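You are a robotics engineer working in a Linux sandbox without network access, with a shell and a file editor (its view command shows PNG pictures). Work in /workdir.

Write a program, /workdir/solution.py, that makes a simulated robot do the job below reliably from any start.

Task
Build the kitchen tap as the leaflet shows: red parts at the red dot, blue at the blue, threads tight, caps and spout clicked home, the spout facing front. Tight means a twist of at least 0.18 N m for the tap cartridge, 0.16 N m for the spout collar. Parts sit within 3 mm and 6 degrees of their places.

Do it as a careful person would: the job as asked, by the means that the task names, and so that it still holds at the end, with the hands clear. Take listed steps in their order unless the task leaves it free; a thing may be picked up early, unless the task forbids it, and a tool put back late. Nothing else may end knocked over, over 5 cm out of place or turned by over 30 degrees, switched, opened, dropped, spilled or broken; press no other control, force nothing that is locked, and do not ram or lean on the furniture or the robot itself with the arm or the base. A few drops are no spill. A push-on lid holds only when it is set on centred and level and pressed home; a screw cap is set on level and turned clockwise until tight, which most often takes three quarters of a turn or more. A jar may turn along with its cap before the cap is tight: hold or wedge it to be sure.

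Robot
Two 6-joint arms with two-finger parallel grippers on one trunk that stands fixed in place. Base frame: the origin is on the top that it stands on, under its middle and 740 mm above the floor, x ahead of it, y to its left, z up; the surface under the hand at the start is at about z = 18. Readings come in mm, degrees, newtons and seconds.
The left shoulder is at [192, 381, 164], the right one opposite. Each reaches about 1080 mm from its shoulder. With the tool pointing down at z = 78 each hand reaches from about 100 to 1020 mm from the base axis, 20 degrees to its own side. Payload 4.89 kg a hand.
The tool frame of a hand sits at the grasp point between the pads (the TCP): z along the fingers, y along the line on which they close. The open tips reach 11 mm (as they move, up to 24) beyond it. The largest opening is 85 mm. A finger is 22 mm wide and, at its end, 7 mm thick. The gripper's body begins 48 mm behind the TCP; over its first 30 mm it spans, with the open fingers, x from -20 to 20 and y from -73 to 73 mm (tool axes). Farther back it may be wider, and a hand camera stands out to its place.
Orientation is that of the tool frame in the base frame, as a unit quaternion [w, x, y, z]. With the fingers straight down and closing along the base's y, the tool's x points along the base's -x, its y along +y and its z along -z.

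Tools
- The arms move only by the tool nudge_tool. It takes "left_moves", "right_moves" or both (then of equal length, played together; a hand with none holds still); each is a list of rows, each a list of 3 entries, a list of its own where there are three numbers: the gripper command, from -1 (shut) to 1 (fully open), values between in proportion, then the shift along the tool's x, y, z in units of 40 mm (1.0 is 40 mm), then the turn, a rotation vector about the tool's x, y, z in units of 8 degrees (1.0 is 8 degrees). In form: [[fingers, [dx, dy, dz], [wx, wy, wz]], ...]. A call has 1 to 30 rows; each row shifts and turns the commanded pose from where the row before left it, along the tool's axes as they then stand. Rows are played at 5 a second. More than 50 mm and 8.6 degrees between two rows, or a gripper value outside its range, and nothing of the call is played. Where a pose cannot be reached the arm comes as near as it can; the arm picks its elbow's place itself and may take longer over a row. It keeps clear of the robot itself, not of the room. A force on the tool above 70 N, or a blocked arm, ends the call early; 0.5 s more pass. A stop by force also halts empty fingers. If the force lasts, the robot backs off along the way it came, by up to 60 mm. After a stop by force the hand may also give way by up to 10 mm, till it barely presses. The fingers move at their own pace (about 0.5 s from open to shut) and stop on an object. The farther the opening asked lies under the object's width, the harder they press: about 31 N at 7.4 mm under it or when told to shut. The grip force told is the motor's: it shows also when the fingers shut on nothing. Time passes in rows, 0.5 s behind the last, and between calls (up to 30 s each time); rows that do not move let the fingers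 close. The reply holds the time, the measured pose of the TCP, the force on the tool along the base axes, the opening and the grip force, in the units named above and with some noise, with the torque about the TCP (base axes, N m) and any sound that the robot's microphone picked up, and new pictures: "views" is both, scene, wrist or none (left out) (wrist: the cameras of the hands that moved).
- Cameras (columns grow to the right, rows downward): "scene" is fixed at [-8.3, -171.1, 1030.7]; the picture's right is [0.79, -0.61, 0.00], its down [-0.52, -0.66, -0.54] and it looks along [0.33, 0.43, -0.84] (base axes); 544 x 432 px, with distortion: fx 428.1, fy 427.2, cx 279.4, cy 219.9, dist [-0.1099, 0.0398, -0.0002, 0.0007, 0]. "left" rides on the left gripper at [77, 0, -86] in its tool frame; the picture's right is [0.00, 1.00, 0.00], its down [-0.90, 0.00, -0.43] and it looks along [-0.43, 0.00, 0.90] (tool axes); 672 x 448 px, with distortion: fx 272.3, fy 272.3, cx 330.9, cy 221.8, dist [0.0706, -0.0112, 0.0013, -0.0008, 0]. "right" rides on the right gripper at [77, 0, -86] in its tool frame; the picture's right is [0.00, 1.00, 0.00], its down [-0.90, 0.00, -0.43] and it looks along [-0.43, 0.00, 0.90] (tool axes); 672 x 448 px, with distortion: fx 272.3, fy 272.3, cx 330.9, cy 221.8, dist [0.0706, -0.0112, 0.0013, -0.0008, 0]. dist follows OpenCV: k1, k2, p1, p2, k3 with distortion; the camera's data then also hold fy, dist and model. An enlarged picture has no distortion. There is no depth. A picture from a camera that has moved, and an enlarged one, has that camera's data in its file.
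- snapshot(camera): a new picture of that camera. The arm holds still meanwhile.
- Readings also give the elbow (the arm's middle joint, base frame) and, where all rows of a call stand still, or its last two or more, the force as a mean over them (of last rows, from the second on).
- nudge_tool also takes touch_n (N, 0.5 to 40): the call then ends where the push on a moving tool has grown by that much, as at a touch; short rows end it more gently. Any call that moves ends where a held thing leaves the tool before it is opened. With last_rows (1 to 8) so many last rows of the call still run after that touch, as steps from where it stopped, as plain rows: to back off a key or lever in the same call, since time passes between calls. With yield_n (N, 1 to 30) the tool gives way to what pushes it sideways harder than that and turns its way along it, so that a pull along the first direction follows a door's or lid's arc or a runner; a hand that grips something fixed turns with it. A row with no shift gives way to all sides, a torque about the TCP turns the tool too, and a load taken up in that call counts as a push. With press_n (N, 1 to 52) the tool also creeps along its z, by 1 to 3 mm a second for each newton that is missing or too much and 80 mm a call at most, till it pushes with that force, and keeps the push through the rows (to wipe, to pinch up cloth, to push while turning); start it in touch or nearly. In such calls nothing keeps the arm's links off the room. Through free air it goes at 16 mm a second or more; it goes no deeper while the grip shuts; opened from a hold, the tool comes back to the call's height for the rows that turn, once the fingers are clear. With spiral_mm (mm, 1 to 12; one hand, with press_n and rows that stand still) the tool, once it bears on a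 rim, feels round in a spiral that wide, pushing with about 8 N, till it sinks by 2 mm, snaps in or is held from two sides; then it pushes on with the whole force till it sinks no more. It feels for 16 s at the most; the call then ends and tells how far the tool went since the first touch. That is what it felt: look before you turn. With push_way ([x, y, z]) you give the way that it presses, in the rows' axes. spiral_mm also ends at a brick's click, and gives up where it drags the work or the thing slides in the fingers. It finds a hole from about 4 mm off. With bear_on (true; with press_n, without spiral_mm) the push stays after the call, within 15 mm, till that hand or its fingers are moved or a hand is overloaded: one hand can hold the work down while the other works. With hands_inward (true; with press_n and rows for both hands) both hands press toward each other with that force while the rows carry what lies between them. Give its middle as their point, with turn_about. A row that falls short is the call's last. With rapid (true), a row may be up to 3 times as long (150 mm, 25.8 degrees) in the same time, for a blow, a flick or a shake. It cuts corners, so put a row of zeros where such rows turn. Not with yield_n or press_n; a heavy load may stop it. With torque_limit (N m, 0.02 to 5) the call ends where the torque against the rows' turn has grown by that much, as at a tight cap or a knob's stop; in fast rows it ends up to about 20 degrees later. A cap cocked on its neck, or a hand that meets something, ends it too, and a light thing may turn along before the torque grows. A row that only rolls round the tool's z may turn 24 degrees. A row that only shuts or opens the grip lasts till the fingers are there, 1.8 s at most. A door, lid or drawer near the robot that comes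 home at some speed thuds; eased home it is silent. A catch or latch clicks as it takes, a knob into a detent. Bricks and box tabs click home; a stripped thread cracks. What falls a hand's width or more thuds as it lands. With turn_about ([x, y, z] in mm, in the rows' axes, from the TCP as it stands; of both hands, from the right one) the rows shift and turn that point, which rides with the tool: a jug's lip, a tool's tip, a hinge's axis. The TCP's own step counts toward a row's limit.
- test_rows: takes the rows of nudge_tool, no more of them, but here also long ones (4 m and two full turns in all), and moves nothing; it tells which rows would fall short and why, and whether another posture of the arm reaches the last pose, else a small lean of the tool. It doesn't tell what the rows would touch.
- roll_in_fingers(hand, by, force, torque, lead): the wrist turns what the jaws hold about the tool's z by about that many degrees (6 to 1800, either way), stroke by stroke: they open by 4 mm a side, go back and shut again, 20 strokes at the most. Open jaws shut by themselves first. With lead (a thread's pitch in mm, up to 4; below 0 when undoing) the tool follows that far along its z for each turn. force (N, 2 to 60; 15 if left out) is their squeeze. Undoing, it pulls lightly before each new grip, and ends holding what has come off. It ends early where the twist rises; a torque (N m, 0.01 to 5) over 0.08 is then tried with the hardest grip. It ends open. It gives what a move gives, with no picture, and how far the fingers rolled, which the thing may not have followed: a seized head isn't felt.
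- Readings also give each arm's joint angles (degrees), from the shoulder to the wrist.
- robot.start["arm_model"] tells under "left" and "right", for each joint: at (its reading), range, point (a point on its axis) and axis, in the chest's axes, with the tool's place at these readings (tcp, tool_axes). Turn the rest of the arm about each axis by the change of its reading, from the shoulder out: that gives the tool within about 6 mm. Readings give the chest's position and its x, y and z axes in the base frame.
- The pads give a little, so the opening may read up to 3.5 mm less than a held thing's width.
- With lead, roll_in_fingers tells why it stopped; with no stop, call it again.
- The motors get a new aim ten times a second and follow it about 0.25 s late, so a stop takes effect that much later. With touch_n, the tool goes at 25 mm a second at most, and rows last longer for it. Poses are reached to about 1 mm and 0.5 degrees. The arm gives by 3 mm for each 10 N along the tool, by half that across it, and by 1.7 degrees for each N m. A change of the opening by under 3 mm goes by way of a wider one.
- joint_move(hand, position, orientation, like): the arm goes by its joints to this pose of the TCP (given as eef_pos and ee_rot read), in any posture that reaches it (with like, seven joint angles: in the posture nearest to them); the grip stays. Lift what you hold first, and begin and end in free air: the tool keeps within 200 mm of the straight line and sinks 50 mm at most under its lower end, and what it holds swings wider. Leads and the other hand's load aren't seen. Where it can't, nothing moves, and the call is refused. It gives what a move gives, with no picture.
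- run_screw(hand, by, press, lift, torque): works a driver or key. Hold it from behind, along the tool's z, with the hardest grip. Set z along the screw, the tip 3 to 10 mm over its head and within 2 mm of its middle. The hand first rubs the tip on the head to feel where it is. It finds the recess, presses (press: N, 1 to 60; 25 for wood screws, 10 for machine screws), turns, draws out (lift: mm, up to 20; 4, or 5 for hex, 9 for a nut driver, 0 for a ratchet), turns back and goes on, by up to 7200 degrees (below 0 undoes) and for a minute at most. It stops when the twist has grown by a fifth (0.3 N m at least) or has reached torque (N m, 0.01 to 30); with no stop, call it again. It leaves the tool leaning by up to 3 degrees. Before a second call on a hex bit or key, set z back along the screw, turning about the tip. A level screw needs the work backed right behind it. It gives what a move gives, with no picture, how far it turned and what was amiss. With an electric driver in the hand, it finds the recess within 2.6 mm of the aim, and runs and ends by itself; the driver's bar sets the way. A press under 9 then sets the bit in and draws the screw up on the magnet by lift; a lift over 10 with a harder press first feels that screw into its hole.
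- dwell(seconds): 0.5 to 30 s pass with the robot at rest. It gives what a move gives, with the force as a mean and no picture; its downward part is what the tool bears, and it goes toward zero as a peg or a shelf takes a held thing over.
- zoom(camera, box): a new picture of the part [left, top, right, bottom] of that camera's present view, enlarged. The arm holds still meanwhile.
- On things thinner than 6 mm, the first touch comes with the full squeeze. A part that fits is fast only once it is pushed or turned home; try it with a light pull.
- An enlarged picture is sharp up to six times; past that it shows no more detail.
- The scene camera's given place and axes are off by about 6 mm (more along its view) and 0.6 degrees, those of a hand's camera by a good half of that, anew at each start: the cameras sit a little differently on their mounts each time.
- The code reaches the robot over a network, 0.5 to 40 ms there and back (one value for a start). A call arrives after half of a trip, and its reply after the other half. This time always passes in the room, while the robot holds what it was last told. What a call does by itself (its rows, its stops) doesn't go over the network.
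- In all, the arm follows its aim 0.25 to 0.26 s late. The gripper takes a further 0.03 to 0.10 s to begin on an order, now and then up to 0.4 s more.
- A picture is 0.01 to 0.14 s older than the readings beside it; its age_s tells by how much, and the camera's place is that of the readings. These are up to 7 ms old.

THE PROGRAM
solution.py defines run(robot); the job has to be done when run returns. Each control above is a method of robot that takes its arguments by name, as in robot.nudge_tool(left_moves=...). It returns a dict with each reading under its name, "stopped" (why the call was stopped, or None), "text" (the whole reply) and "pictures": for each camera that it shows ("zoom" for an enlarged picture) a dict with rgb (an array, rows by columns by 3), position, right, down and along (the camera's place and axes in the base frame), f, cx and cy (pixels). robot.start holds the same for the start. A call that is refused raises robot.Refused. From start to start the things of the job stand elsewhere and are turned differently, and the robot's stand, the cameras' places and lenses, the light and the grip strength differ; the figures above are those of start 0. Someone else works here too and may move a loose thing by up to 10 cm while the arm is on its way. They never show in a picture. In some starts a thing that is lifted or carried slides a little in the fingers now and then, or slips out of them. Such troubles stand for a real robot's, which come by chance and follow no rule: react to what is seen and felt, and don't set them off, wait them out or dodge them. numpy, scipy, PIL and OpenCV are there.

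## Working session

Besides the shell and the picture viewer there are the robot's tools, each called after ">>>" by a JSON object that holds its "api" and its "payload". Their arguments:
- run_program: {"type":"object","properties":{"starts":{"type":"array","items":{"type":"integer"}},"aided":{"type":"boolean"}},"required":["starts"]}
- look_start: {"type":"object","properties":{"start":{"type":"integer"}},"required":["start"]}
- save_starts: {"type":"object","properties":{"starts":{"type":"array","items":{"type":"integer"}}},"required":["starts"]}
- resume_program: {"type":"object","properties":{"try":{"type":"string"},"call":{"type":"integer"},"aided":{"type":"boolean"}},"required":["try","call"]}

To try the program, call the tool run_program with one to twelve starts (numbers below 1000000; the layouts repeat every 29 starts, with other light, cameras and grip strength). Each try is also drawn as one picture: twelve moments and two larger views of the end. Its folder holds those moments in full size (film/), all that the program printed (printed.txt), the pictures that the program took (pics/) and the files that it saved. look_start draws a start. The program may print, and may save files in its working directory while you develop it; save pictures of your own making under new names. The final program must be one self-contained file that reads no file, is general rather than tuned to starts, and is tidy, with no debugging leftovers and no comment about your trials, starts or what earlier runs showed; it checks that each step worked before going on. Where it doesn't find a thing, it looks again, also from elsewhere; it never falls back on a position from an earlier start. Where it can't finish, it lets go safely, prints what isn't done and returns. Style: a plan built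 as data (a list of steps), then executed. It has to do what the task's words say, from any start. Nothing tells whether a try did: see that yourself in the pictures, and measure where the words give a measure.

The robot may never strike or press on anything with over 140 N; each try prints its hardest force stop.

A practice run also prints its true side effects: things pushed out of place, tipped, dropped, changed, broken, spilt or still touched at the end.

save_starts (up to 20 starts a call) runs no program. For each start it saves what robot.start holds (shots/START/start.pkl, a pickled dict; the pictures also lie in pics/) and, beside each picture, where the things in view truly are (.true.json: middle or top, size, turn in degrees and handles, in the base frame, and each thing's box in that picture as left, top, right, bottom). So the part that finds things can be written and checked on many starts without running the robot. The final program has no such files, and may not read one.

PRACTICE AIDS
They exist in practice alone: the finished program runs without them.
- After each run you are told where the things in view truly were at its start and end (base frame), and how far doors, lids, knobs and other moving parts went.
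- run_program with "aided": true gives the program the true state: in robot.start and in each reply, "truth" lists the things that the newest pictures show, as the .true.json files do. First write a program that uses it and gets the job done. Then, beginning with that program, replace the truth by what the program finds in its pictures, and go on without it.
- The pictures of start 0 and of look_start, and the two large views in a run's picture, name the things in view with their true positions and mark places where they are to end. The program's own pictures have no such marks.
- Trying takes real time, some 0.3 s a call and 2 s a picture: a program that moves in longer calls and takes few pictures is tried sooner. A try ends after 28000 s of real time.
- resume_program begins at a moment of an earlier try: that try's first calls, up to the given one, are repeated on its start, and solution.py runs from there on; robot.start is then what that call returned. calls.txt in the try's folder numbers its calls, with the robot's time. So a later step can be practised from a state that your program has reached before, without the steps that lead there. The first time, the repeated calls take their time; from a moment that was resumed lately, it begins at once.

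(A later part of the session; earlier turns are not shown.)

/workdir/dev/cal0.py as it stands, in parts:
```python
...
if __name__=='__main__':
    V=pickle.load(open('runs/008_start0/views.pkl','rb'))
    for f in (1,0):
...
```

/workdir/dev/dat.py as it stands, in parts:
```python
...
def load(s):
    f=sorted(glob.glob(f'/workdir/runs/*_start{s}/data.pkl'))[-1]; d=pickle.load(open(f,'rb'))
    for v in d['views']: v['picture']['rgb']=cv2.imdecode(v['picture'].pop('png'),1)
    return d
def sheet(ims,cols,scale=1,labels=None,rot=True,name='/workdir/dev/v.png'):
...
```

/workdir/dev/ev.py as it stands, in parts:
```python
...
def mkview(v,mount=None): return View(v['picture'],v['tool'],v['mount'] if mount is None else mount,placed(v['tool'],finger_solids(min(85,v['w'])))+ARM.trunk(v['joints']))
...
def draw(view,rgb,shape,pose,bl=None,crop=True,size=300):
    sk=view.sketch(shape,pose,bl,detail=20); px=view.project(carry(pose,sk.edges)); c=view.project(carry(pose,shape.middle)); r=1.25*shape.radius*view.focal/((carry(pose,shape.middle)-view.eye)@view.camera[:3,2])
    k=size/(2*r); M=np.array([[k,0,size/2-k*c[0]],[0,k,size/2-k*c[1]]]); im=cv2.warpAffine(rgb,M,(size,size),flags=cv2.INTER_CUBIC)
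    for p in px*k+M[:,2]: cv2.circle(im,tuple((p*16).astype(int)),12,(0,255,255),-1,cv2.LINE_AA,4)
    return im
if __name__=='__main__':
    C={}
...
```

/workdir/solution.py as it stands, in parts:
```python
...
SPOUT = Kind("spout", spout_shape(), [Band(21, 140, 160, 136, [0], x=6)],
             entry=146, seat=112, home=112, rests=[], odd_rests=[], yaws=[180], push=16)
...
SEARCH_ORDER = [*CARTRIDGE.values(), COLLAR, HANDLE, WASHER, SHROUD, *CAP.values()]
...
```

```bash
            print("Not done:", "; ".join(map(described, PLAN[number:])))
            return
    print("The tap is built.")
E
python3 - <<'E'
s=open('p1_base.py').read()
s=s.replace("from collections import namedtuple","from collections import Counter, namedtuple").replace("from itertools import product","from itertools import islice, product").replace("import dataclass, field","import dataclass")
s+="USUAL_FLOORS = FLOORS[FLOORS < DOT_TOP]\n"
open('p1_base.py','w').write(s)
s=open('p2_vision.py').read()
s=s.replace('''explain (view, landmark, pixel) best''','''explain (tool, landmark, ray) best''')
s=s.replace('''        seen = [carry(inverse(view.tool @ new_mount) @ new_tap, place) for view, place, _ in sightings]
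        return np.array([point[:2] - (pixel - view.centre) / view.focal * point[2]
                         for point, (view, _, pixel) in zip(seen, sightings)])''','''        seen = [(carry(inverse(tool @ new_mount) @ new_tap, place), ray) for tool, place, ray in sightings]
        return np.array([point[:2] - ray * point[2] for point, ray in seen])''')
open('p2_vision.py','w').write(s)
E
cat > wrap.py <<'E'


# ---- development wrapper ----
import pickle as _pk, time as _tm, traceback as _tb
_run = run
_S = {'clock': 0, 'n': 0, 'pics': 0}
def _f(w):
    if isinstance(w, np.ndarray): return str(np.round(w, 2).tolist()).replace(' ', '')
    if isinstance(w, (float, np.floating)): return '%.2f' % w
    return str(w)
def note(*words):
    with open('log.txt', 'a') as f: f.write('%d %.0f p%d ' % (_S['n'], _S['clock'], _S['pics'] - 1) + ' '.join(map(_f, words)) + '\n')
_ask, _look = Hand.ask, Hand.look
def _ask2(self, tool, **a):
    _S['n'] += 1
    try: r = _ask(self, tool, **a)
    except Trouble as e: note('REFUSED', tool, e); raise
    _S['clock'] = r.get('clock', _S['clock']); h = self.name
    extra = [l for l in r['text'].split('\n') if not l.startswith(('left', 'right', 'chest', 'clock', 'stops so far'))]
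    with open('trace.txt', 'a') as f:
        f.write('%d %.1f %s %s ' % (_S['n'], _S['clock'], tool, {k: (len(v) if 'moves' in k else v) for k, v in a.items() if k not in ('like', 'orientation', 'hand', 'position', 'push_way', 'camera', 'box')}) + ' '.join(str(r.get(h + '_' + k, '')).replace(' ', '') for k in ('eef_pos', 'ft_force', 'wrist_torque', 'width', 'grip_force', 'joint angles')) + ' ' + (str(extra)[:400] if tool != 'zoom' else '') + '\n')
    if tool == 'test_rows' and 'short' in r['text']: note('short', r['text'][:200].replace('\n', ' '))
    if 'heard' in r['text']: note([l for l in extra if 'heard' in l])
    if tool == 'zoom': _S['last'] = r
    return r
def _look2(self, points):
    v = _look(self, points); r = _S.pop('last'); p = dict(r['pictures']['zoom']); p['png'] = cv2.imencode('.png', p.pop('rgb'))[1]
    with open('views.pkl', 'ab') as f: _pk.dump(dict(picture=p, tool=v.tool, mount=self.mount, w=self.width, joints=self.joints, truth=r.get('truth'), n=_S['n']), f)
    _S['pics'] += 1
    return v
Hand.ask, Hand.look = _ask2, _look2
_fit = fit
def fit(views, shape, pose, spread, blockers, *a, **k):
    m = _fit(views, shape, pose, spread, blockers, *a, **k)
    name = [q.name for q in SEARCH_ORDER + [SPOUT] if q.shape is shape]
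    if name and k.get('rounds') != 12:
        with open('fits.pkl', 'ab') as f: _pk.dump(dict(pic=_S['pics'] - 1, nviews=len(views), kind=name[0], prior=pose, spread=spread, score=m.score, pose=m.pose), f)
    return m
def run(robot):
    t0 = _tm.process_time()
    try: _run(robot)
    finally: print('clock', _S['clock'], 'calls', _S['n'], 'pics', _S['pics'], 'cpu', round(_tm.process_time() - t0))
E
cat > mk.sh <<'E'
cd /workdir/dev; cat p1_base.py p2_vision.py p3_arm.py p4_*.py p5_*.py > t.py; cat t.py wrap.py $1 > ../solution.py
E
sh mk.sh; python3 - <<'E'
s=open('ev4.py').read()
s=s.replace("pl=Planner(ARM,st.solids(p))","ARM.aim=np.eye(4); B=Builder.__new__(Builder); B.hand=ARM; B.station=st; B.barred=[]; pl=B.planner(p); tg=Target(seats,k.entry-k.seat)")
s=s.replace("g=pl.grasp(p,seats,lambda t:True);","g,goal=B.plan_taking(p,tg); o+=' ASIDE'*(goal is not tg);").replace("if g.cost>12 or ln>1:","if ln>25:").replace("c{g.cost:.0f}","c{g.cost:.0f} w{g.band.width} {time.time()-t0:.0f}s")
s=s.replace("for s in range(29):","for s in (list(map(int,sys.argv[1:])) or range(29)):")
open('ev4.py','w').write(s)
E
OMP_NUM_THREADS=1 timeout 560 python3 - 0 1 2 10 11 19 20 22 23 26 28 < ev4.py
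```

```text
0 7 
1 9  cart(r231 c74 w23 1s b100 t9 p13 g4.8)
2 10  cart(r366 c79 w23 1s b80 t21 p13 g1.9)
10 12  cart(r387 c67 w23 1s b90 t10 p13 g6.6)
11 9  cart(r253 c70 w23 1s b90 t10 p13 g5.2)
19 8  cart(r327 c66 w23 1s b90 t10 p13 g6.6)
20 19  cart(r597 c55 w8 2s b70 t30 p13 g5.9) handle:NONE[431. 151.  34.]
22 8  wash(r174 c58 w31.6 1s b40 t40 p13 g3.8) cart(r414 c66 w23 1s b90 t10 p13 g6.6)
23 10  cart(r280 c69 w23 1s b90 t10 p13 g5.9)
26 12  ASIDE cart(r539 c13 w30 4s b90 t14 p13 g6.8)
28 10  ASIDE cart(r390 c13 w30 3s b90 t16 p13 g7.1) hand(r167 c36 w58 0s b30 t30 p13 g6.4)
```

>>> {"api": "run_program", "payload": {"starts": [0,10], "aided": true}}

```text
start 0: the program ran to its end; ended at 822 s after 361 calls; force stops 0; side effects: none; picture: runs/016_start0/film.png
truly, at the start (base frame, mm): fibre washer middle [233.0, 435.0, 37.0], turned -90.0 degrees; valve shroud middle [452.0, 288.0, 39.0], turned 159.0 degrees; cross handle middle [427.0, 418.0, 34.0], turned 19.0 degrees; fibre washer middle [233.0, 45.0, 37.0], turned -90.0 degrees; valve shroud middle [426.0, 181.0, 39.0], turned -15.0 degrees; cross handle middle [251.0, 167.0, 34.0], turned 88.0 degrees; tap cartridge middle [138.0, 273.0, 38.0], turned 28.0 degrees; index cap middle [249.0, 317.0, 34.0], turned 86.0 degrees; tap cartridge middle [222.0, -16.0, 38.0], turned 97.0 degrees; index cap middle [219.0, 70.0, 34.0], turned -177.0 degrees; spout collar middle [246.0, 267.0, 35.0], turned 8.0 degrees; tap spout middle [506.0, -11.0, 119.0], turned 50.0 degrees; orange t-shirt middle [171.0, 755.0, 19.0], its own corners (two of the hem, then the upper outer ends) [[242.0, 801.0, 2.0], [261.0, 790.0, 2.0], [208.0, 705.0, 1.0], [234.0, 707.0, 2.0]], the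 middle of its top edge [75.0, 744.0, 21.0], 23% lying open; leg tube middle [383.0, -95.0, 58.0], turned -90.0 degrees; leg tube middle [458.0, -95.0, 58.0], turned -90.0 degrees; leg tube middle [308.0, -95.0, 58.0], turned -90.0 degrees
truly, at the end (base frame, mm): fibre washer middle [348.0, 325.0, 101.0], turned -90.0 degrees; valve shroud middle [348.0, 324.0, 117.0], turned 158.0 degrees; cross handle middle [348.0, 325.0, 138.0], turned 45.0 degrees; valve shroud middle [348.0, 154.0, 117.0], turned 135.0 degrees; cross handle middle [348.0, 155.0, 138.0], turned 45.0 degrees; index cap middle [348.0, 325.0, 155.0], turned 86.0 degrees; index cap middle [348.0, 155.0, 155.0], turned -176.0 degrees; spout collar middle [348.0, 240.0, 103.0], turned 10.0 degrees; tap spout middle [289.0, 240.0, 195.0], turned -90.0 degrees; tap leaflet middle [612.0, 265.0, 133.0], turned -90.0 degrees; leg tube middle [308.0, -95.0, 58.0], turned -90.0 degrees; leg tube middle [383.0, -95.0, 58.0], turned -90.0 degrees
The tap is built.
clock 821.9 calls 361 pics 60 cpu 60

start 10: the program ran to its end; ended at 112 s after 58 calls; force stops 0; side effects: tap washer is still touched; picture: runs/016_start10/film.png
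truly, at the start (base frame, mm): fibre washer middle [233.0, 635.0, 37.0], turned -90.0 degrees; valve shroud middle [461.0, 395.0, 39.0], turned 158.0 degrees; cross handle middle [446.0, 641.0, 37.0], turned -83.0 degrees; fibre washer middle [233.0, 245.0, 37.0], turned -90.0 degrees; valve shroud middle [454.0, 329.0, 39.0], turned 21.0 degrees; cross handle middle [233.0, 395.0, 34.0], turned -45.0 degrees; tap cartridge middle [241.0, 762.0, 12.0], turned 170.0 degrees; index cap middle [250.0, 545.0, 34.0], turned 25.0 degrees; tap cartridge middle [155.0, 210.0, 38.0], turned -26.0 degrees; index cap middle [326.0, 248.0, 34.0], turned -169.0 degrees; spout collar middle [246.0, 485.0, 35.0], turned -87.0 degrees; tap spout middle [506.0, 189.0, 119.0], turned 50.0 degrees; orange t-shirt middle [171.0, 955.0, 19.0], its own corners (two of the hem, then the upper outer ends) [[242.0, 1001.0, 2.0], [261.0, 990.0, 2.0], [208.0, 905.0, 1.0], [234.0, 907.0, 2.0]], the middle of its top edge [75.0, 944.0, 21.0], 23% lying open; leg tube middle [383.0, 105.0, 58.0], turned -90.0 degrees; leg tube middle [458.0, 105.0, 58.0], turned -90.0 degrees; leg tube middle [308.0, 105.0, 58.0], turned -90.0 degrees
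truly, at the end (base frame, mm): fibre washer middle [347.0, 525.0, 370.0], turned -90.0 degrees; valve shroud middle [461.0, 395.0, 39.0], turned 158.0 degrees; cross handle middle [446.0, 641.0, 37.0], turned -83.0 degrees; fibre washer middle [233.0, 245.0, 37.0], turned -90.0 degrees; valve shroud middle [454.0, 329.0, 39.0], turned 21.0 degrees; tap cartridge middle [241.0, 762.0, 12.0], turned 170.0 degrees; index cap middle [250.0, 545.0, 34.0], turned 25.0 degrees; tap cartridge middle [155.0, 210.0, 38.0], turned -26.0 degrees; index cap middle [326.0, 248.0, 34.0], turned -169.0 degrees; spout collar middle [246.0, 485.0, 35.0], turned -87.0 degrees; tap spout middle [506.0, 189.0, 119.0], turned 50.0 degrees; tap leaflet middle [610.0, 473.0, 133.0], turned -88.0 degrees
place: washer (red port): the washer cannot be brought to its place
place: washer (red port): the washer cannot be brought to its place
place: washer (red port): the washer cannot be brought to its place
place: washer (red port): the washer cannot be brought to its place
place: washer (red port): the washer cannot be brought to its place
Not done: place: washer (red port); place: washer (blue port); start thread: red cartridge (red port); tighten: red cartridge (red port); start thread: blue cartridge (blue port); tighten: blue cartridge (blue port); place: shroud (red port); place: shroud (blue port); place: handle (red port); place: handle (blue port); click in: red cap (red port); click in: blue cap (blue port); start thread: collar (middle port); tighten: collar (middle port); click in: spout (middle port)
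clock 112.5 calls 58 pics 15 cpu 35
```

```bash
cd /workdir/runs; cut -c1-170 016_start0/log.txt; echo; cut -c1-200 016_start10/log.txt
```

```text
0 0 p-1 == park idle hand
2 7 p-1 == find tap
8 16 p1 spout 0.70 -39.70
8 16 p1 == calibrate
26 38 p7 calibrated 18 0.14 0.56 [348.04,239.98,0.05] -0.03
26 38 p7 == place: washer (red port)
34 47 p11   seen red cartridge 0.69 [137.97,274.69,38.0] 0.00
34 47 p11   seen blue cartridge 0.71 [221.9,-15.1,38.0] 0.00
34 47 p11   seen collar 0.59 [244.68,267.53,35.0] 0.00
34 47 p11   seen handle 0.52 [426.42,418.33,34.0] 0.00
34 47 p11   seen handle 0.51 [250.66,168.36,34.0] 0.00
34 47 p11   seen washer 0.79 [232.41,435.11,36.5] 0.00
34 47 p11   seen washer 0.77 [232.93,45.64,36.5] 0.00
34 47 p11   seen shroud 0.65 [451.57,287.81,39.2] 0.00
34 47 p11   seen shroud 0.65 [426.24,182.33,39.2] 0.00
34 47 p11   seen red cap 0.77 [248.35,316.65,34.5] 0.00
34 47 p11   seen blue cap 0.80 [218.43,70.84,34.5] 0.00
37 79 p12 measure washer 0.94 [233.17,434.97,37.35] 2.85 35.00
37 79 p12 grasp 32.86 31.60 44.60 20.00 20.00 True
40 82 p13 measure washer 0.91 [233.13,434.92,36.76] 2.37 35.00
40 82 p13 grasp 33.00 31.60 44.60 20.00 20.00 True
46 90 p13 closed 32.00 31.60 [0.37,0.02,-0.02] [-0.1,-0.8,0.3] 18.0
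50 95 p14 in hand washer 0.95 [0.18,-0.32,-0.32] [0.34,-0.69,-0.16]
50 95 p14 in hand washer 0.95 [0.09,-0.31,-0.18] [0.1,-1.6,-0.19]
52 97 p14 over [0.06,0.32,2.92] 20.85
54 101 p14 pressed 0.22 False [0.4,0.1,3.5]
58 105 p15 inspect washer 0.94 [-0.01,0.86,0.38] [-0.69,-1.45,-1.16]
58 105 p15 == place: washer (blue port)
61 108 p16 measure washer 0.97 [232.88,44.74,37.12] 2.41 35.00
61 108 p16 grasp 20.19 31.60 44.60 0.00 0.00 True
64 114 p17 measure washer 0.96 [232.87,44.79,36.36] 0.45 35.00
64 114 p17 grasp 17.23 31.60 44.60 0.00 0.00 True
70 124 p17 closed 30.40 31.60 [-0.21,0.17,0.19] [0.0,-0.2,-0.2] 12.1
74 128 p18 in hand washer 0.93 [0.35,-0.35,-0.21] [-0.0,0.02,0.42]
74 128 p18 in hand washer 0.92 [0.04,-0.3,0.23] [-0.05,-0.34,0.26]
76 130 p18 over [-0.21,0.27,3.06] 0.26
78 134 p18 pressed -0.34 False [-1.1,0.4,3.0]
82 138 p19 inspect washer 0.92 [-0.65,0.44,0.6] [0.05,-0.54,-0.97]
82 138 p19 == start thread: red cartridge (red port)
85 142 p20 measure red cartridge 0.85 [138.55,273.66,38.04] 0.39 0.00
85 142 p20 grasp 21.92 8 21 10.00 10.00 True
88 148 p21 measure red cartridge 0.83 [138.65,273.62,37.99] 0.89 0.00
88 148 p21 grasp 19.92 8 21 10.00 10.00 True
94 157 p21 closed 7.90 8 [-0.65,-0.27,0.21] [0.2,0.3,0.4] 30.8
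98 163 p22 in hand red cartridge 0.77 [0.14,-0.32,0.96] [-0.12,-0.17,-0.03]
98 163 p22 in hand red cartridge 0.80 [-1.15,-0.25,2.71] [0.01,1.58,-0.09]
100 165 p22 over [-0.29,0.33,15.26] 9.83
103 170 p22 pressed -1.13 False [-1.8,-0.5,5.7]
104 172 p22 == tighten: red cartridge (red port)
113 183 p22 regrip 22.60 [0.2,-0.2,-0.5]
114 184 p22 before roll 90.39
115 243 p22 rolled False 85.84 ['chest position: [-0.0, 0.0, 164.2]', 'chest axes: [[1.0, 0.0, 0.0], [0.0, 1.0, 0.0], [0.0, 0.0, 1.0]]', 'fingers rolled: 1060.0', 'stroke
115 243 p22 before roll 85.79
116 285 p22 rolled True 84.65 ['chest axes: [[1.0, 0.0, 0.0], [0.0, 1.0, 0.0], [0.0, 0.0, 1.0]]', 'fingers rolled: 388.0', 'strokes: 5', 'stopped: the twist at the wrist 
119 288 p23 inspect red cartridge 0.88 [0.75,0.72,-0.66] [1.0,-0.53,-2.42]
119 288 p23 == start thread: blue cartridge (blue port)
122 293 p24 measure blue cartridge 0.82 [222.0,-15.86,37.85] 0.57 0.00
122 293 p24 grasp 13.50 23 36 0.00 0.00 True
125 296 p25 measure blue cartridge 0.81 [221.99,-16.03,37.98] 0.19 0.00
125 296 p25 grasp 11.50 23 36 0.00 0.00 True
131 305 p25 closed 22.70 23 [0.49,0.08,0.09] [0.3,-0.5,-0.5] 30.7
135 310 p26 in hand blue cartridge 0.78 [-0.64,-0.31,0.64] [0.08,-0.09,0.21]
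135 310 p26 in hand blue cartridge 0.82 [-2.27,-0.19,2.66] [-0.07,1.31,0.0]
137 312 p26 over [0.21,-0.3,15.31] 0.00
140 317 p26 pressed -0.99 False [-0.9,0.5,5.7]
141 318 p26 == tighten: blue cartridge (blue port)
144 321 p26 regrip 22.60 [0.3,-0.6,0.5]
145 322 p26 before roll 90.29
146 381 p26 rolled False 84.94 ['chest position: [-0.0, 0.0, 164.2]', 'chest axes: [[1.0, 0.0, 0.0], [0.0, 1.0, 0.0], [0.0, 0.0, 1.0]]', 'fingers rolled: 1040.0', 'stroke
146 381 p26 before roll 84.89
147 423 p26 rolled True 83.25 ['chest axes: [[1.0, 0.0, 0.0], [0.0, 1.0, 0.0], [0.0, 0.0, 1.0]]', 'fingers rolled: 388.0', 'strokes: 5', 'stopped: the twist at the wrist 
150 426 p27 inspect blue cartridge 0.87 [0.4,-0.3,0.37] [0.08,-0.63,-0.77]
150 426 p27 == place: shroud (red port)
153 430 p28 measure shroud 0.97 [452.39,287.81,39.28] 0.23 26.00
153 430 p28 grasp 9.81 39 52 0.00 0.00 True
156 432 p29 measure shroud 0.90 [452.58,287.68,39.43] 1.42 26.00
156 432 p29 grasp 5.83 39 52 0.00 0.00 True
162 441 p29 closed 38.70 39 [-0.08,-0.52,0.28] [-0.5,0.3,-0.1] 30.5
166 445 p30 in hand shroud 0.90 [0.28,-0.32,-0.26] [-0.4,-0.91,-0.51]
166 445 p30 in hand shroud 0.89 [0.49,-0.33,-0.59] [0.05,-0.77,-0.04]
168 447 p30 over [0.35,0.32,58.72] 0.98
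172 454 p30 pressed 14.02 False [-0.4,-0.7,0.0]
174 461 p30 spiral -0.08 False [-1.0,0.0,5.9]
178 466 p31 inspect shroud 0.90 [-0.21,-0.9,0.51] [0.18,-0.6,3.11]
178 466 p31 == place: shroud (blue port)
181 469 p32 measure shroud 0.98 [426.5,181.02,39.38] 0.47 26.00
181 469 p32 grasp 12.56 39 52 0.00 0.00 True
184 476 p33 measure shroud 0.93 [426.34,181.11,39.86] 1.79 26.00
184 476 p33 grasp 10.56 39 52 0.00 0.00 True
190 484 p33 closed 38.70 39 [-0.36,0.09,0.48] [-0.4,0.5,0.3] 30.2
194 492 p34 in hand shroud 0.90 [-0.06,-0.38,-1.0] [-0.23,-0.89,-0.04]
194 492 p34 in hand shroud 0.90 [-0.01,-0.33,-1.19] [0.01,-0.83,0.05]
196 494 p34 over [0.11,0.08,58.64] 0.81
200 501 p34 pressed 8.74 False [0.2,0.3,-0.6]
202 508 p34 spiral -0.16 False [-1.5,0.5,6.3]
206 512 p35 inspect shroud 0.90 [-0.0,-0.63,0.87] [-0.44,-0.83,0.52]
206 512 p35 == place: handle (red port)
209 515 p36 measure handle 0.91 [426.86,418.45,34.25] 1.27 26.00
209 515 p36 grasp 13.97 58 71 0.00 0.00 True
212 518 p37 measure handle 0.85 [426.98,418.34,33.66] 0.09 26.00
212 518 p37 grasp 11.97 58 71 0.00 0.00 True
218 528 p37 closed 57.80 58 [0.42,-0.23,0.73] [0.8,-0.3,-0.1] 30.8
222 532 p38 in hand handle 0.87 [-0.31,-0.32,-0.55] [-0.11,-0.12,-0.14]
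222 532 p38 in hand handle 0.85 [0.55,-0.24,-1.47] [-0.02,0.53,-0.33]
224 534 p38 over [0.1,-0.25,32.2] 0.23
228 541 p38 pressed -0.70 False [-1.6,0.1,4.3]
232 545 p39 inspect handle 0.93 [0.37,-0.29,-0.58] [0.22,-0.23,-0.06]
232 545 p39 == place: handle (blue port)
235 549 p40 measure handle 0.90 [250.92,167.41,34.01] 0.10 26.00
235 549 p40 grasp 14.12 58 71 0.00 0.00 True
238 552 p41 measure handle 0.86 [250.99,167.39,34.31] 0.70 26.00
238 552 p41 grasp 12.12 58 71 0.00 0.00 True
244 560 p41 closed 58.10 58 [0.21,-0.02,-0.27] [-0.5,1.5,-0.4] 30.6
248 565 p42 in hand handle 0.92 [-0.25,-0.28,0.56] [0.09,0.02,-0.15]
248 565 p42 in hand handle 0.92 [-0.34,-0.31,0.66] [0.07,-0.2,-0.16]
250 567 p42 over [0.02,-0.05,31.99] 0.26
254 574 p42 pressed -0.71 False [-1.7,1.5,5.6]
258 578 p43 inspect handle 0.94 [-0.13,0.1,-0.28] [-0.32,-0.44,0.19]
258 578 p43 == click in: red cap (red port)
261 582 p44 measure red cap 0.97 [248.81,316.11,35.04] 3.12 26.00
261 582 p44 grasp 26.75 20.50 33.50 8.10 10.00 True
264 587 p45 measure red cap 0.95 [248.87,316.57,34.96] 2.52 26.00
264 587 p45 grasp 24.16 20.50 33.50 10.00 10.00 True
270 596 p45 closed 20.40 20.50 [0.07,0.14,0.26] [0.1,0.5,0.1] 31.4
274 601 p46 in hand red cap 0.93 [0.0,-0.25,-0.08] [-0.29,0.88,0.07]
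274 601 p46 in hand red cap 0.93 [-0.14,-0.2,0.12] [-0.07,0.98,0.1]
276 603 p46 over [0.08,0.52,16.45] 9.19
277 604 p46 ['heard: snap']
278 606 p46 pressed 1.05 True [-4.3,0.1,15.5]
282 610 p47 inspect red cap 0.95 [-0.1,0.39,1.12] [1.76,-0.71,-1.13]
282 610 p47 == click in: blue cap (blue port)
285 615 p48 measure blue cap 0.97 [219.49,69.95,35.16] 4.04 26.00
285 615 p48 grasp 20.99 20.50 33.50 4.04 0.00 True
288 621 p49 measure blue cap 0.94 [219.1,69.95,34.42] 2.38 26.00
288 621 p49 grasp 15.13 20.50 33.50 0.00 0.00 True
294 630 p49 closed 20.70 20.50 [0.14,-0.15,0.08] [0.0,0.1,-0.5] 30.5
298 634 p50 in hand blue cap 0.95 [-0.17,-0.35,0.23] [-0.12,0.28,-0.09]
298 634 p50 in hand blue cap 0.95 [-0.15,-0.28,0.24] [-0.16,0.29,-0.06]
300 636 p50 over [0.16,0.08,16.31] 0.34
301 638 p50 ['heard: snap']
302 640 p50 pressed 0.71 True [-4.2,1.0,14.1]
306 644 p51 inspect blue cap 0.96 [-0.63,0.09,1.4] [0.6,1.2,-1.56]
306 644 p51 == start thread: collar (middle port)
309 648 p52 measure collar 0.97 [245.55,267.0,36.1] 2.86 26.00
309 648 p52 grasp 9.88 41.50 54.50 0.00 0.00 True
312 651 p53 measure collar 0.95 [245.5,266.68,35.37] 0.80 26.00
312 651 p53 grasp 5.93 41.50 54.50 0.00 0.00 True
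318 659 p53 closed 42.40 41.50 [0.4,-0.02,0.01] [-0.1,-0.9,0.2] 30.9
322 664 p54 in hand collar 0.93 [-0.2,-0.33,-0.26] [0.02,-0.48,-0.21]
322 664 p54 in hand collar 0.92 [-0.51,-0.3,0.06] [0.12,-0.92,0.1]
324 666 p54 over [0.12,-0.45,10.81] 0.26
326 669 p54 pressed 0.41 False [-2.8,1.1,6.1]
327 670 p54 == tighten: collar (middle port)
330 674 p54 regrip 42.00 [-0.4,0.2,-0.4]
331 675 p54 before roll 100.70
332 738 p54 rolled False 96.46 ['chest position: [-0.0, 0.0, 164.2]', 'chest axes: [[1.0, 0.0, 0.0], [0.0, 1.0, 0.0], [0.0, 0.0, 1.0]]', 'fingers rolled: 1060.0', 'stroke
332 738 p54 before roll 96.41
333 782 p54 rolled True 94.86 ['chest axes: [[1.0, 0.0, 0.0], [0.0, 1.0, 0.0], [0.0, 0.0, 1.0]]', 'fingers rolled: 364.0', 'strokes: 5', 'stopped: the twist at the wrist 
336 785 p55 inspect collar 0.95 [-0.21,0.09,0.71] [0.24,-0.64,-0.24]
336 785 p55 == click in: spout (middle port)
339 790 p56 measure spout 0.75 -40.07 [1.41,-0.24,-0.36]
339 790 p56 grasp 12.02 21 34 2.30 0.00 True
342 793 p57 measure spout 0.72 -40.03 [0.77,-0.07,0.94]
342 793 p57 grasp 10.02 21 34 2.30 0.00 True
348 802 p57 closed 20.90 21 [0.2,0.63,0.53] [-0.5,-0.1,2.8] 30.8
352 810 p58 in hand spout 0.70 [-0.86,-0.3,-0.83] [-0.1,-0.1,0.2]
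352 810 p58 in hand spout 0.74 [-1.4,-0.12,-3.4] [-0.08,0.05,-0.02]
354 812 p58 over [0.93,0.1,37.08] 0.36
356 816 p58 ['heard: snap']
357 818 p58 pressed 0.49 True [2.1,1.7,14.2]
361 822 p59 inspect spout 0.76 [-0.04,-0.12,-0.55] [0.02,-0.6,0.36]

0 0 p-1 == park idle hand
2 7 p-1 == find tap
9 18 p1 spout 0.64 -40.20
9 18 p1 == calibrate
27 40 p7 calibrated 16 0.22 0.46 [347.78,439.91,-0.11] 0.07
27 40 p7 == place: washer (red port)
35 49 p11   seen red cartridge 0.59 [241.11,762.61,12.28] 99.84
35 49 p11   seen blue cartridge 0.69 [155.3,210.11,38.0] 0.00
35 49 p11   seen collar 0.56 [245.54,485.96,35.0] 0.00
35 49 p11   seen handle 0.46 [445.8,642.86,34.0] 0.00
35 49 p11   seen handle 0.43 [232.97,394.93,34.0] 0.00
35 49 p11   seen washer 0.76 [233.09,245.32,36.5] 0.00
35 49 p11   seen washer 0.75 [233.66,635.73,36.5] 0.00
35 49 p11   seen shroud 0.54 [454.14,328.76,39.2] 0.00
35 49 p11   seen shroud 0.49 [460.7,395.86,39.2] 0.00
35 49 p11   seen red cap 0.77 [250.38,545.04,34.5] 0.00
35 49 p11   seen blue cap 0.79 [325.64,247.88,34.5] 0.00
38 78 p12 measure washer 0.95 [232.69,634.65,36.9] 2.40 35.00
38 78 p12 grasp 19.86 31.60 44.60 0.00 0.00 True
41 85 p13 measure washer 0.89 [232.88,634.66,36.64] 0.68 35.00
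41 85 p13 grasp 17.33 31.60 44.60 0.00 0.00 True
47 95 p13 closed 30.40 31.60 [-0.16,-0.58,-0.11] [-0.8,0.7,0.3] 21.4
51 100 p14 in hand washer 0.85 [-1.95,-0.25,-3.41] [-1.09,-1.41,-0.56]
51 100 p14 in hand washer 0.85 [-1.27,-0.14,-4.33] [-0.73,-0.62,-0.09]
51 100 p14 TROUBLE the washer cannot be brought to its place
51 100 p14 == place: washer (red port)
53 104 p14 TROUBLE the washer cannot be brought to its place
53 104 p14 == place: washer (red port)
55 107 p14 TROUBLE the washer cannot be brought to its place
55 107 p14 == place: washer (red port)
57 111 p14 TROUBLE the washer cannot be brought to its place
57 111 p14 == place: washer (red port)
58 112 p14 TROUBLE the washer cannot be brought to its place
```

View /workdir/runs/016_start0/film.png

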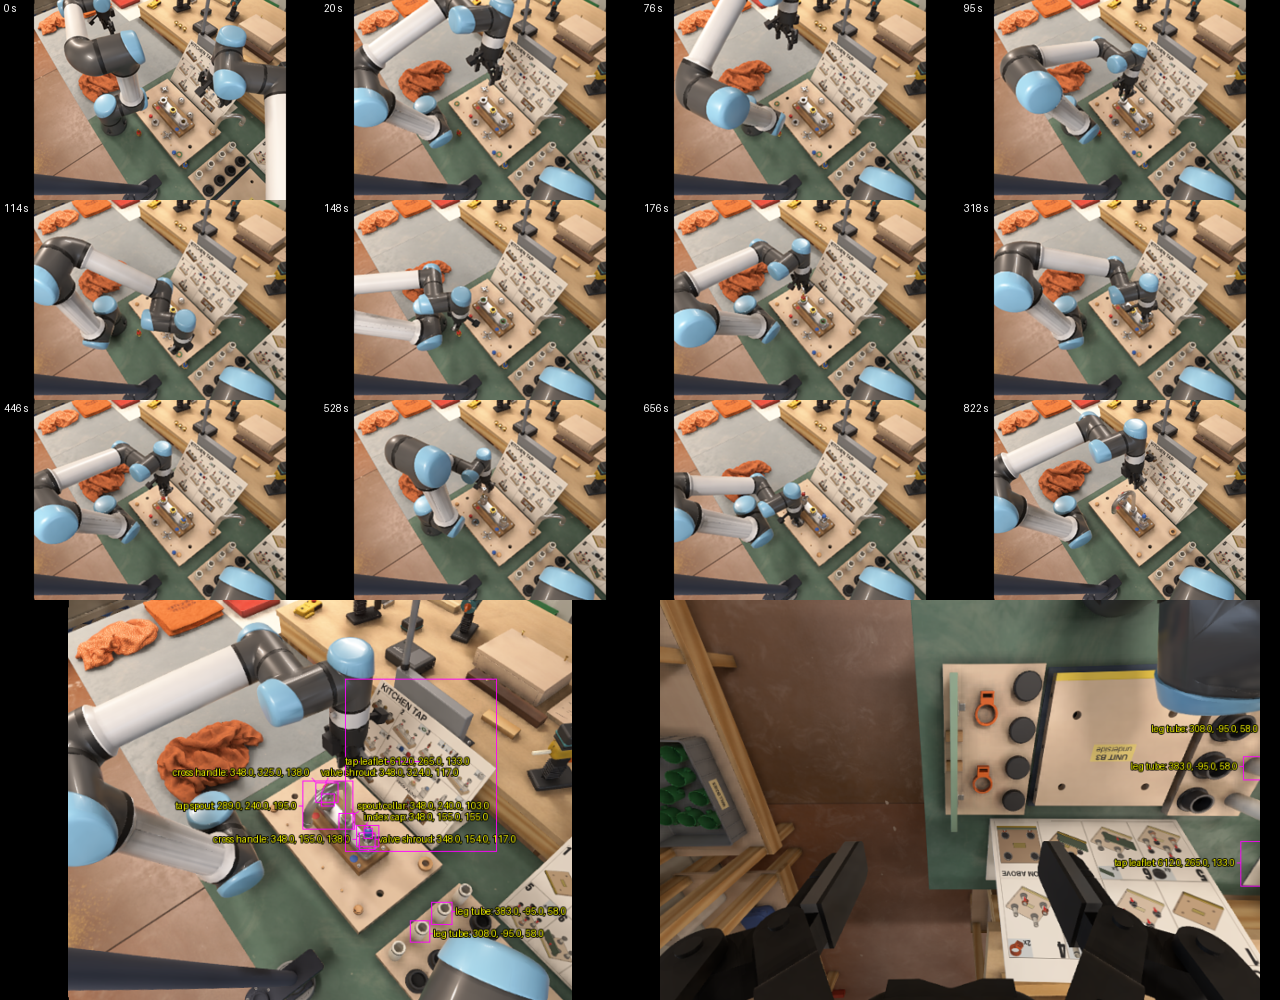

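```bash
cd /workdir/dev
cat > show.py <<'E'
from ev import *
import glob
KINDS={k.name:k for k in SEARCH_ORDER+[SPOUT]}
def many(f):
    o=[]
    with open(f,'rb') as h:
        while True:
            try: o.append(pickle.load(h))
            except EOFError: return o
def folder(r): return glob.glob('/workdir/runs/'+r.replace('s','_start'))[0]
@cache
def getviews(r):
    return many(folder(r)+'/views.pkl')
def getview(r,k,mount=None):
    v=dict(getviews(r)[k]); v['picture']=dict(v['picture']); v['picture']['rgb']=cv2.imdecode(v['picture']['png'],1); return v,mkview(v,mount)
if __name__=='__main__':
    ims=[];lab=[];raw=sys.argv[1]=='raw'
    for a in sys.argv[1+raw:]:
        r,ks=a.split(':')
        for k in map(int,ks.split(',')):
            v,V=getview(r,k)
            if raw: ims.append(v['picture']['rgb']); lab.append(f'{r} {k}'); continue
            F=[f for f in many(folder(r)+'/fits.pkl') if f['pic']==k]
            for tag,f,p in [('prior',F[0],F[0]['prior'])]+[('%.2f'%f['score'],f,f['pose']) for f in F[-2:]]:
                ims.append(draw(V,v['picture']['rgb'],KINDS[f['kind']].shape,p,[],size=400)); lab.append(f'{r} {k} {tag}')
    sheet(ims,2 if raw and len(ims)<5 else 3,(.9 if len(ims)<5 else .62) if raw else 1,lab)
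E
OMP_NUM_THREADS=1 python3 - 016s10:14 016s0:18 < show.py; python3 - <<'E'
import pickle
L=pickle.load(open('/workdir/dev/layouts.pkl','rb'))
print([(s,t['centre'],t['yaw'],t['size']) for s,l in L.items() for t in l if t['name']=='tap leaflet'])
E
sed -n 44,52p ../runs/016_start10/trace.txt | cut -c1-250;  sed -n 168,175p ../runs/016_start0/trace.txt | cut -c1-350
```

```text
[(0, [612.0, 265.0, 133.0], -90.0, [420.0, 193.0, 265.0]), (1, [633.0, 471.0, 133.0], -90.0, [420.0, 193.0, 265.0]), (2, [622.0, 483.0, 133.0], -89.0, [420.0, 193.0, 265.0]), (3, [616.0, 302.0, 133.0], -90.0, [420.0, 193.0, 265.0]), (5, [629.0, 274.0, 133.0], -89.0, [420.0, 193.0, 265.0]), (6, [612.0, 265.0, 133.0], -90.0, [420.0, 193.0, 265.0]), (7, [609.0, 231.0, 133.0], -91.0, [420.0, 193.0, 265.0]), (8, [631.0, 469.0, 133.0], -90.0, [420.0, 193.0, 265.0]), (9, [616.0, 294.0, 133.0], -88.0, [420.0, 193.0, 265.0]), (10, [610.0, 473.0, 133.0], -88.0, [420.0, 193.0, 265.0]), (11, [624.0, 274.0, 133.0], -90.0, [420.0, 193.0, 265.0]), (12, [612.0, 305.0, 133.0], -93.0, [420.0, 193.0, 265.0]), (13, [612.0, 465.0, 133.0], -90.0, [420.0, 193.0, 265.0]), (14, [614.0, 279.0, 133.0], -89.0, [420.0, 193.0, 265.0]), (16, [619.0, 225.0, 133.0], -90.0, [420.0, 193.0, 265.0]), (19, [601.0, 285.0, 133.0], -91.0, [420.0, 193.0, 265.0]), (20, [612.0, 215.0, 133.0], -90.0, [420.0, 193.0, 265.0]), (23, [628.0, 277.0, 133.0], -90.0, [420.0, 193.0, 265.0]), (26, [617.0, 296.0, 133.0], -87.0, [420.0, 193.0, 265.0]), (28, [620.0, 481.0, 133.0], -89.0, [420.0, 193.0, 265.0])]
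44 92.2 nudge_tool {'left_moves': 12, 'touch_n': 8} [233.4,634.0,60.3] [-0.9,1.0,1.5] [-0.01,0.01,-0.03] 45.1 0.0 [-79.9,-21.3,0.0,152.3,130.8,90.2,10.0] []
45 93.0 joint_move {} [232.3,634.5,56.0] [-0.1,0.8,-0.7] [-0.01,0.0,-0.02] 45.1 0.1 [-80.1,-20.4,0.0,152.7,132.2,90.2,9.8] []
46 94.0 dwell {'seconds': 0.5} [232.3,634.5,56.0] [-0.8,-0.4,-0.2] [0.01,-0.02,0.01] 45.1 0.1 [-80.1,-20.4,0.0,152.7,132.2,90.2,9.8] []
47 94.9 nudge_tool {'left_moves': 1} [232.3,634.4,56.0] [-0.8,0.7,0.3] [0.0,-0.01,0.0] 30.4 21.4 [-80.1,-20.4,0.0,152.7,132.2,90.2,9.8] []
48 96.3 nudge_tool {'left_moves': 4, 'touch_n': 20} [232.6,634.3,74.6] [-0.6,-0.5,1.2] [-0.02,-0.04,0.0] 30.4 21.4 [-80.1,-23.8,0.0,150.8,126.8,90.2,9.8] []
49 96.3 test_rows {'left_moves': 14}       ['every row is in reach']
50 99.6 nudge_tool {'left_moves': 13} [347.4,523.9,145.3] [-0.1,-0.3,0.3] [0.04,0.04,-0.01] 30.4 20.9 [-45.9,-25.6,0.0,139.8,114.3,90.0,44.1] []
51 99.6 zoom {}       
52 101.5 dwell {'seconds': 1} [347.4,523.9,145.3] [0.2,-0.2,0.1] [0.01,0.0,0.02] 30.4 21.4 [-45.9,-25.6,0.0,139.8,114.3,90.0,44.1] []
168 447.1 dwell {'seconds': 0.5} [348.9,325.7,191.7] [-0.1,-0.7,0.4] [-0.01,0.03,0.0] 38.7 30.0 [-8.3,-28.4,0.0,133.6,104.2,89.7,-9.0] []
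169 448.8 nudge_tool {'left_moves': 6, 'press_n': 6.0} [348.8,325.6,179.6] [0.5,0.0,-0.5] [0.01,0.0,-0.01] 38.7 30.0 [-8.3,-27.8,0.0,135.1,106.4,89.7,-9.0] []
170 450.5 nudge_tool {'left_moves': 6, 'press_n': 6.0} [348.9,325.5,167.4] [0.5,0.5,-0.8] [0.01,0.0,-0.02] 38.7 30.2 [-8.3,-27.0,0.0,136.6,108.7,89.7,-9.0] []
171 452.2 nudge_tool {'left_moves': 6, 'press_n': 6.0} [348.9,325.3,159.0] [-1.0,0.0,0.4] [0.01,-0.01,0.01] 38.7 30.2 [-8.3,-26.4,0.0,137.7,110.3,89.7,-9.0] []
172 453.9 nudge_tool {'left_moves': 6, 'press_n': 6.0} [348.8,325.4,147.0] [-0.4,-0.7,0.0] [0.02,0.01,0.03] 38.7 30.8 [-8.3,-25.5,0.0,139.1,112.7,89.7,-9.0] []
173 459.6 nudge_tool {'left_moves': 6, 'press_n': 6.0, 'spiral_mm': 3} [349.0,324.3,132.9] [-0.6,0.5,0.9] [0.02,0.03,0.01] 38.7 30.3 [-7.8,-23.9,0.0,140.5,115.5,90.1,-8.3] ['the left tool went since the first touch: [0.2, -0.9, -0.1]', 'stopped in row 6 (left hand): it sank and bears again, or is held from two sides; the commanded pose is now the m
174 461.3 nudge_tool {'left_moves': 6, 'press_n': 6.0} [349.0,324.3,132.9] [-1.0,0.0,5.9] [0.05,0.01,0.01] 38.7 30.5 [-7.7,-23.9,0.0,140.5,115.5,90.1,-8.3] []
175 462.7 nudge_tool {'left_moves': 1} [348.9,324.3,132.9] [-0.6,-0.6,-0.3] [-0.02,-0.01,0.0] 48.0 0.1 [-7.8,-23.9,0.0,140.6,115.5,90.0,-8.4] []
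```

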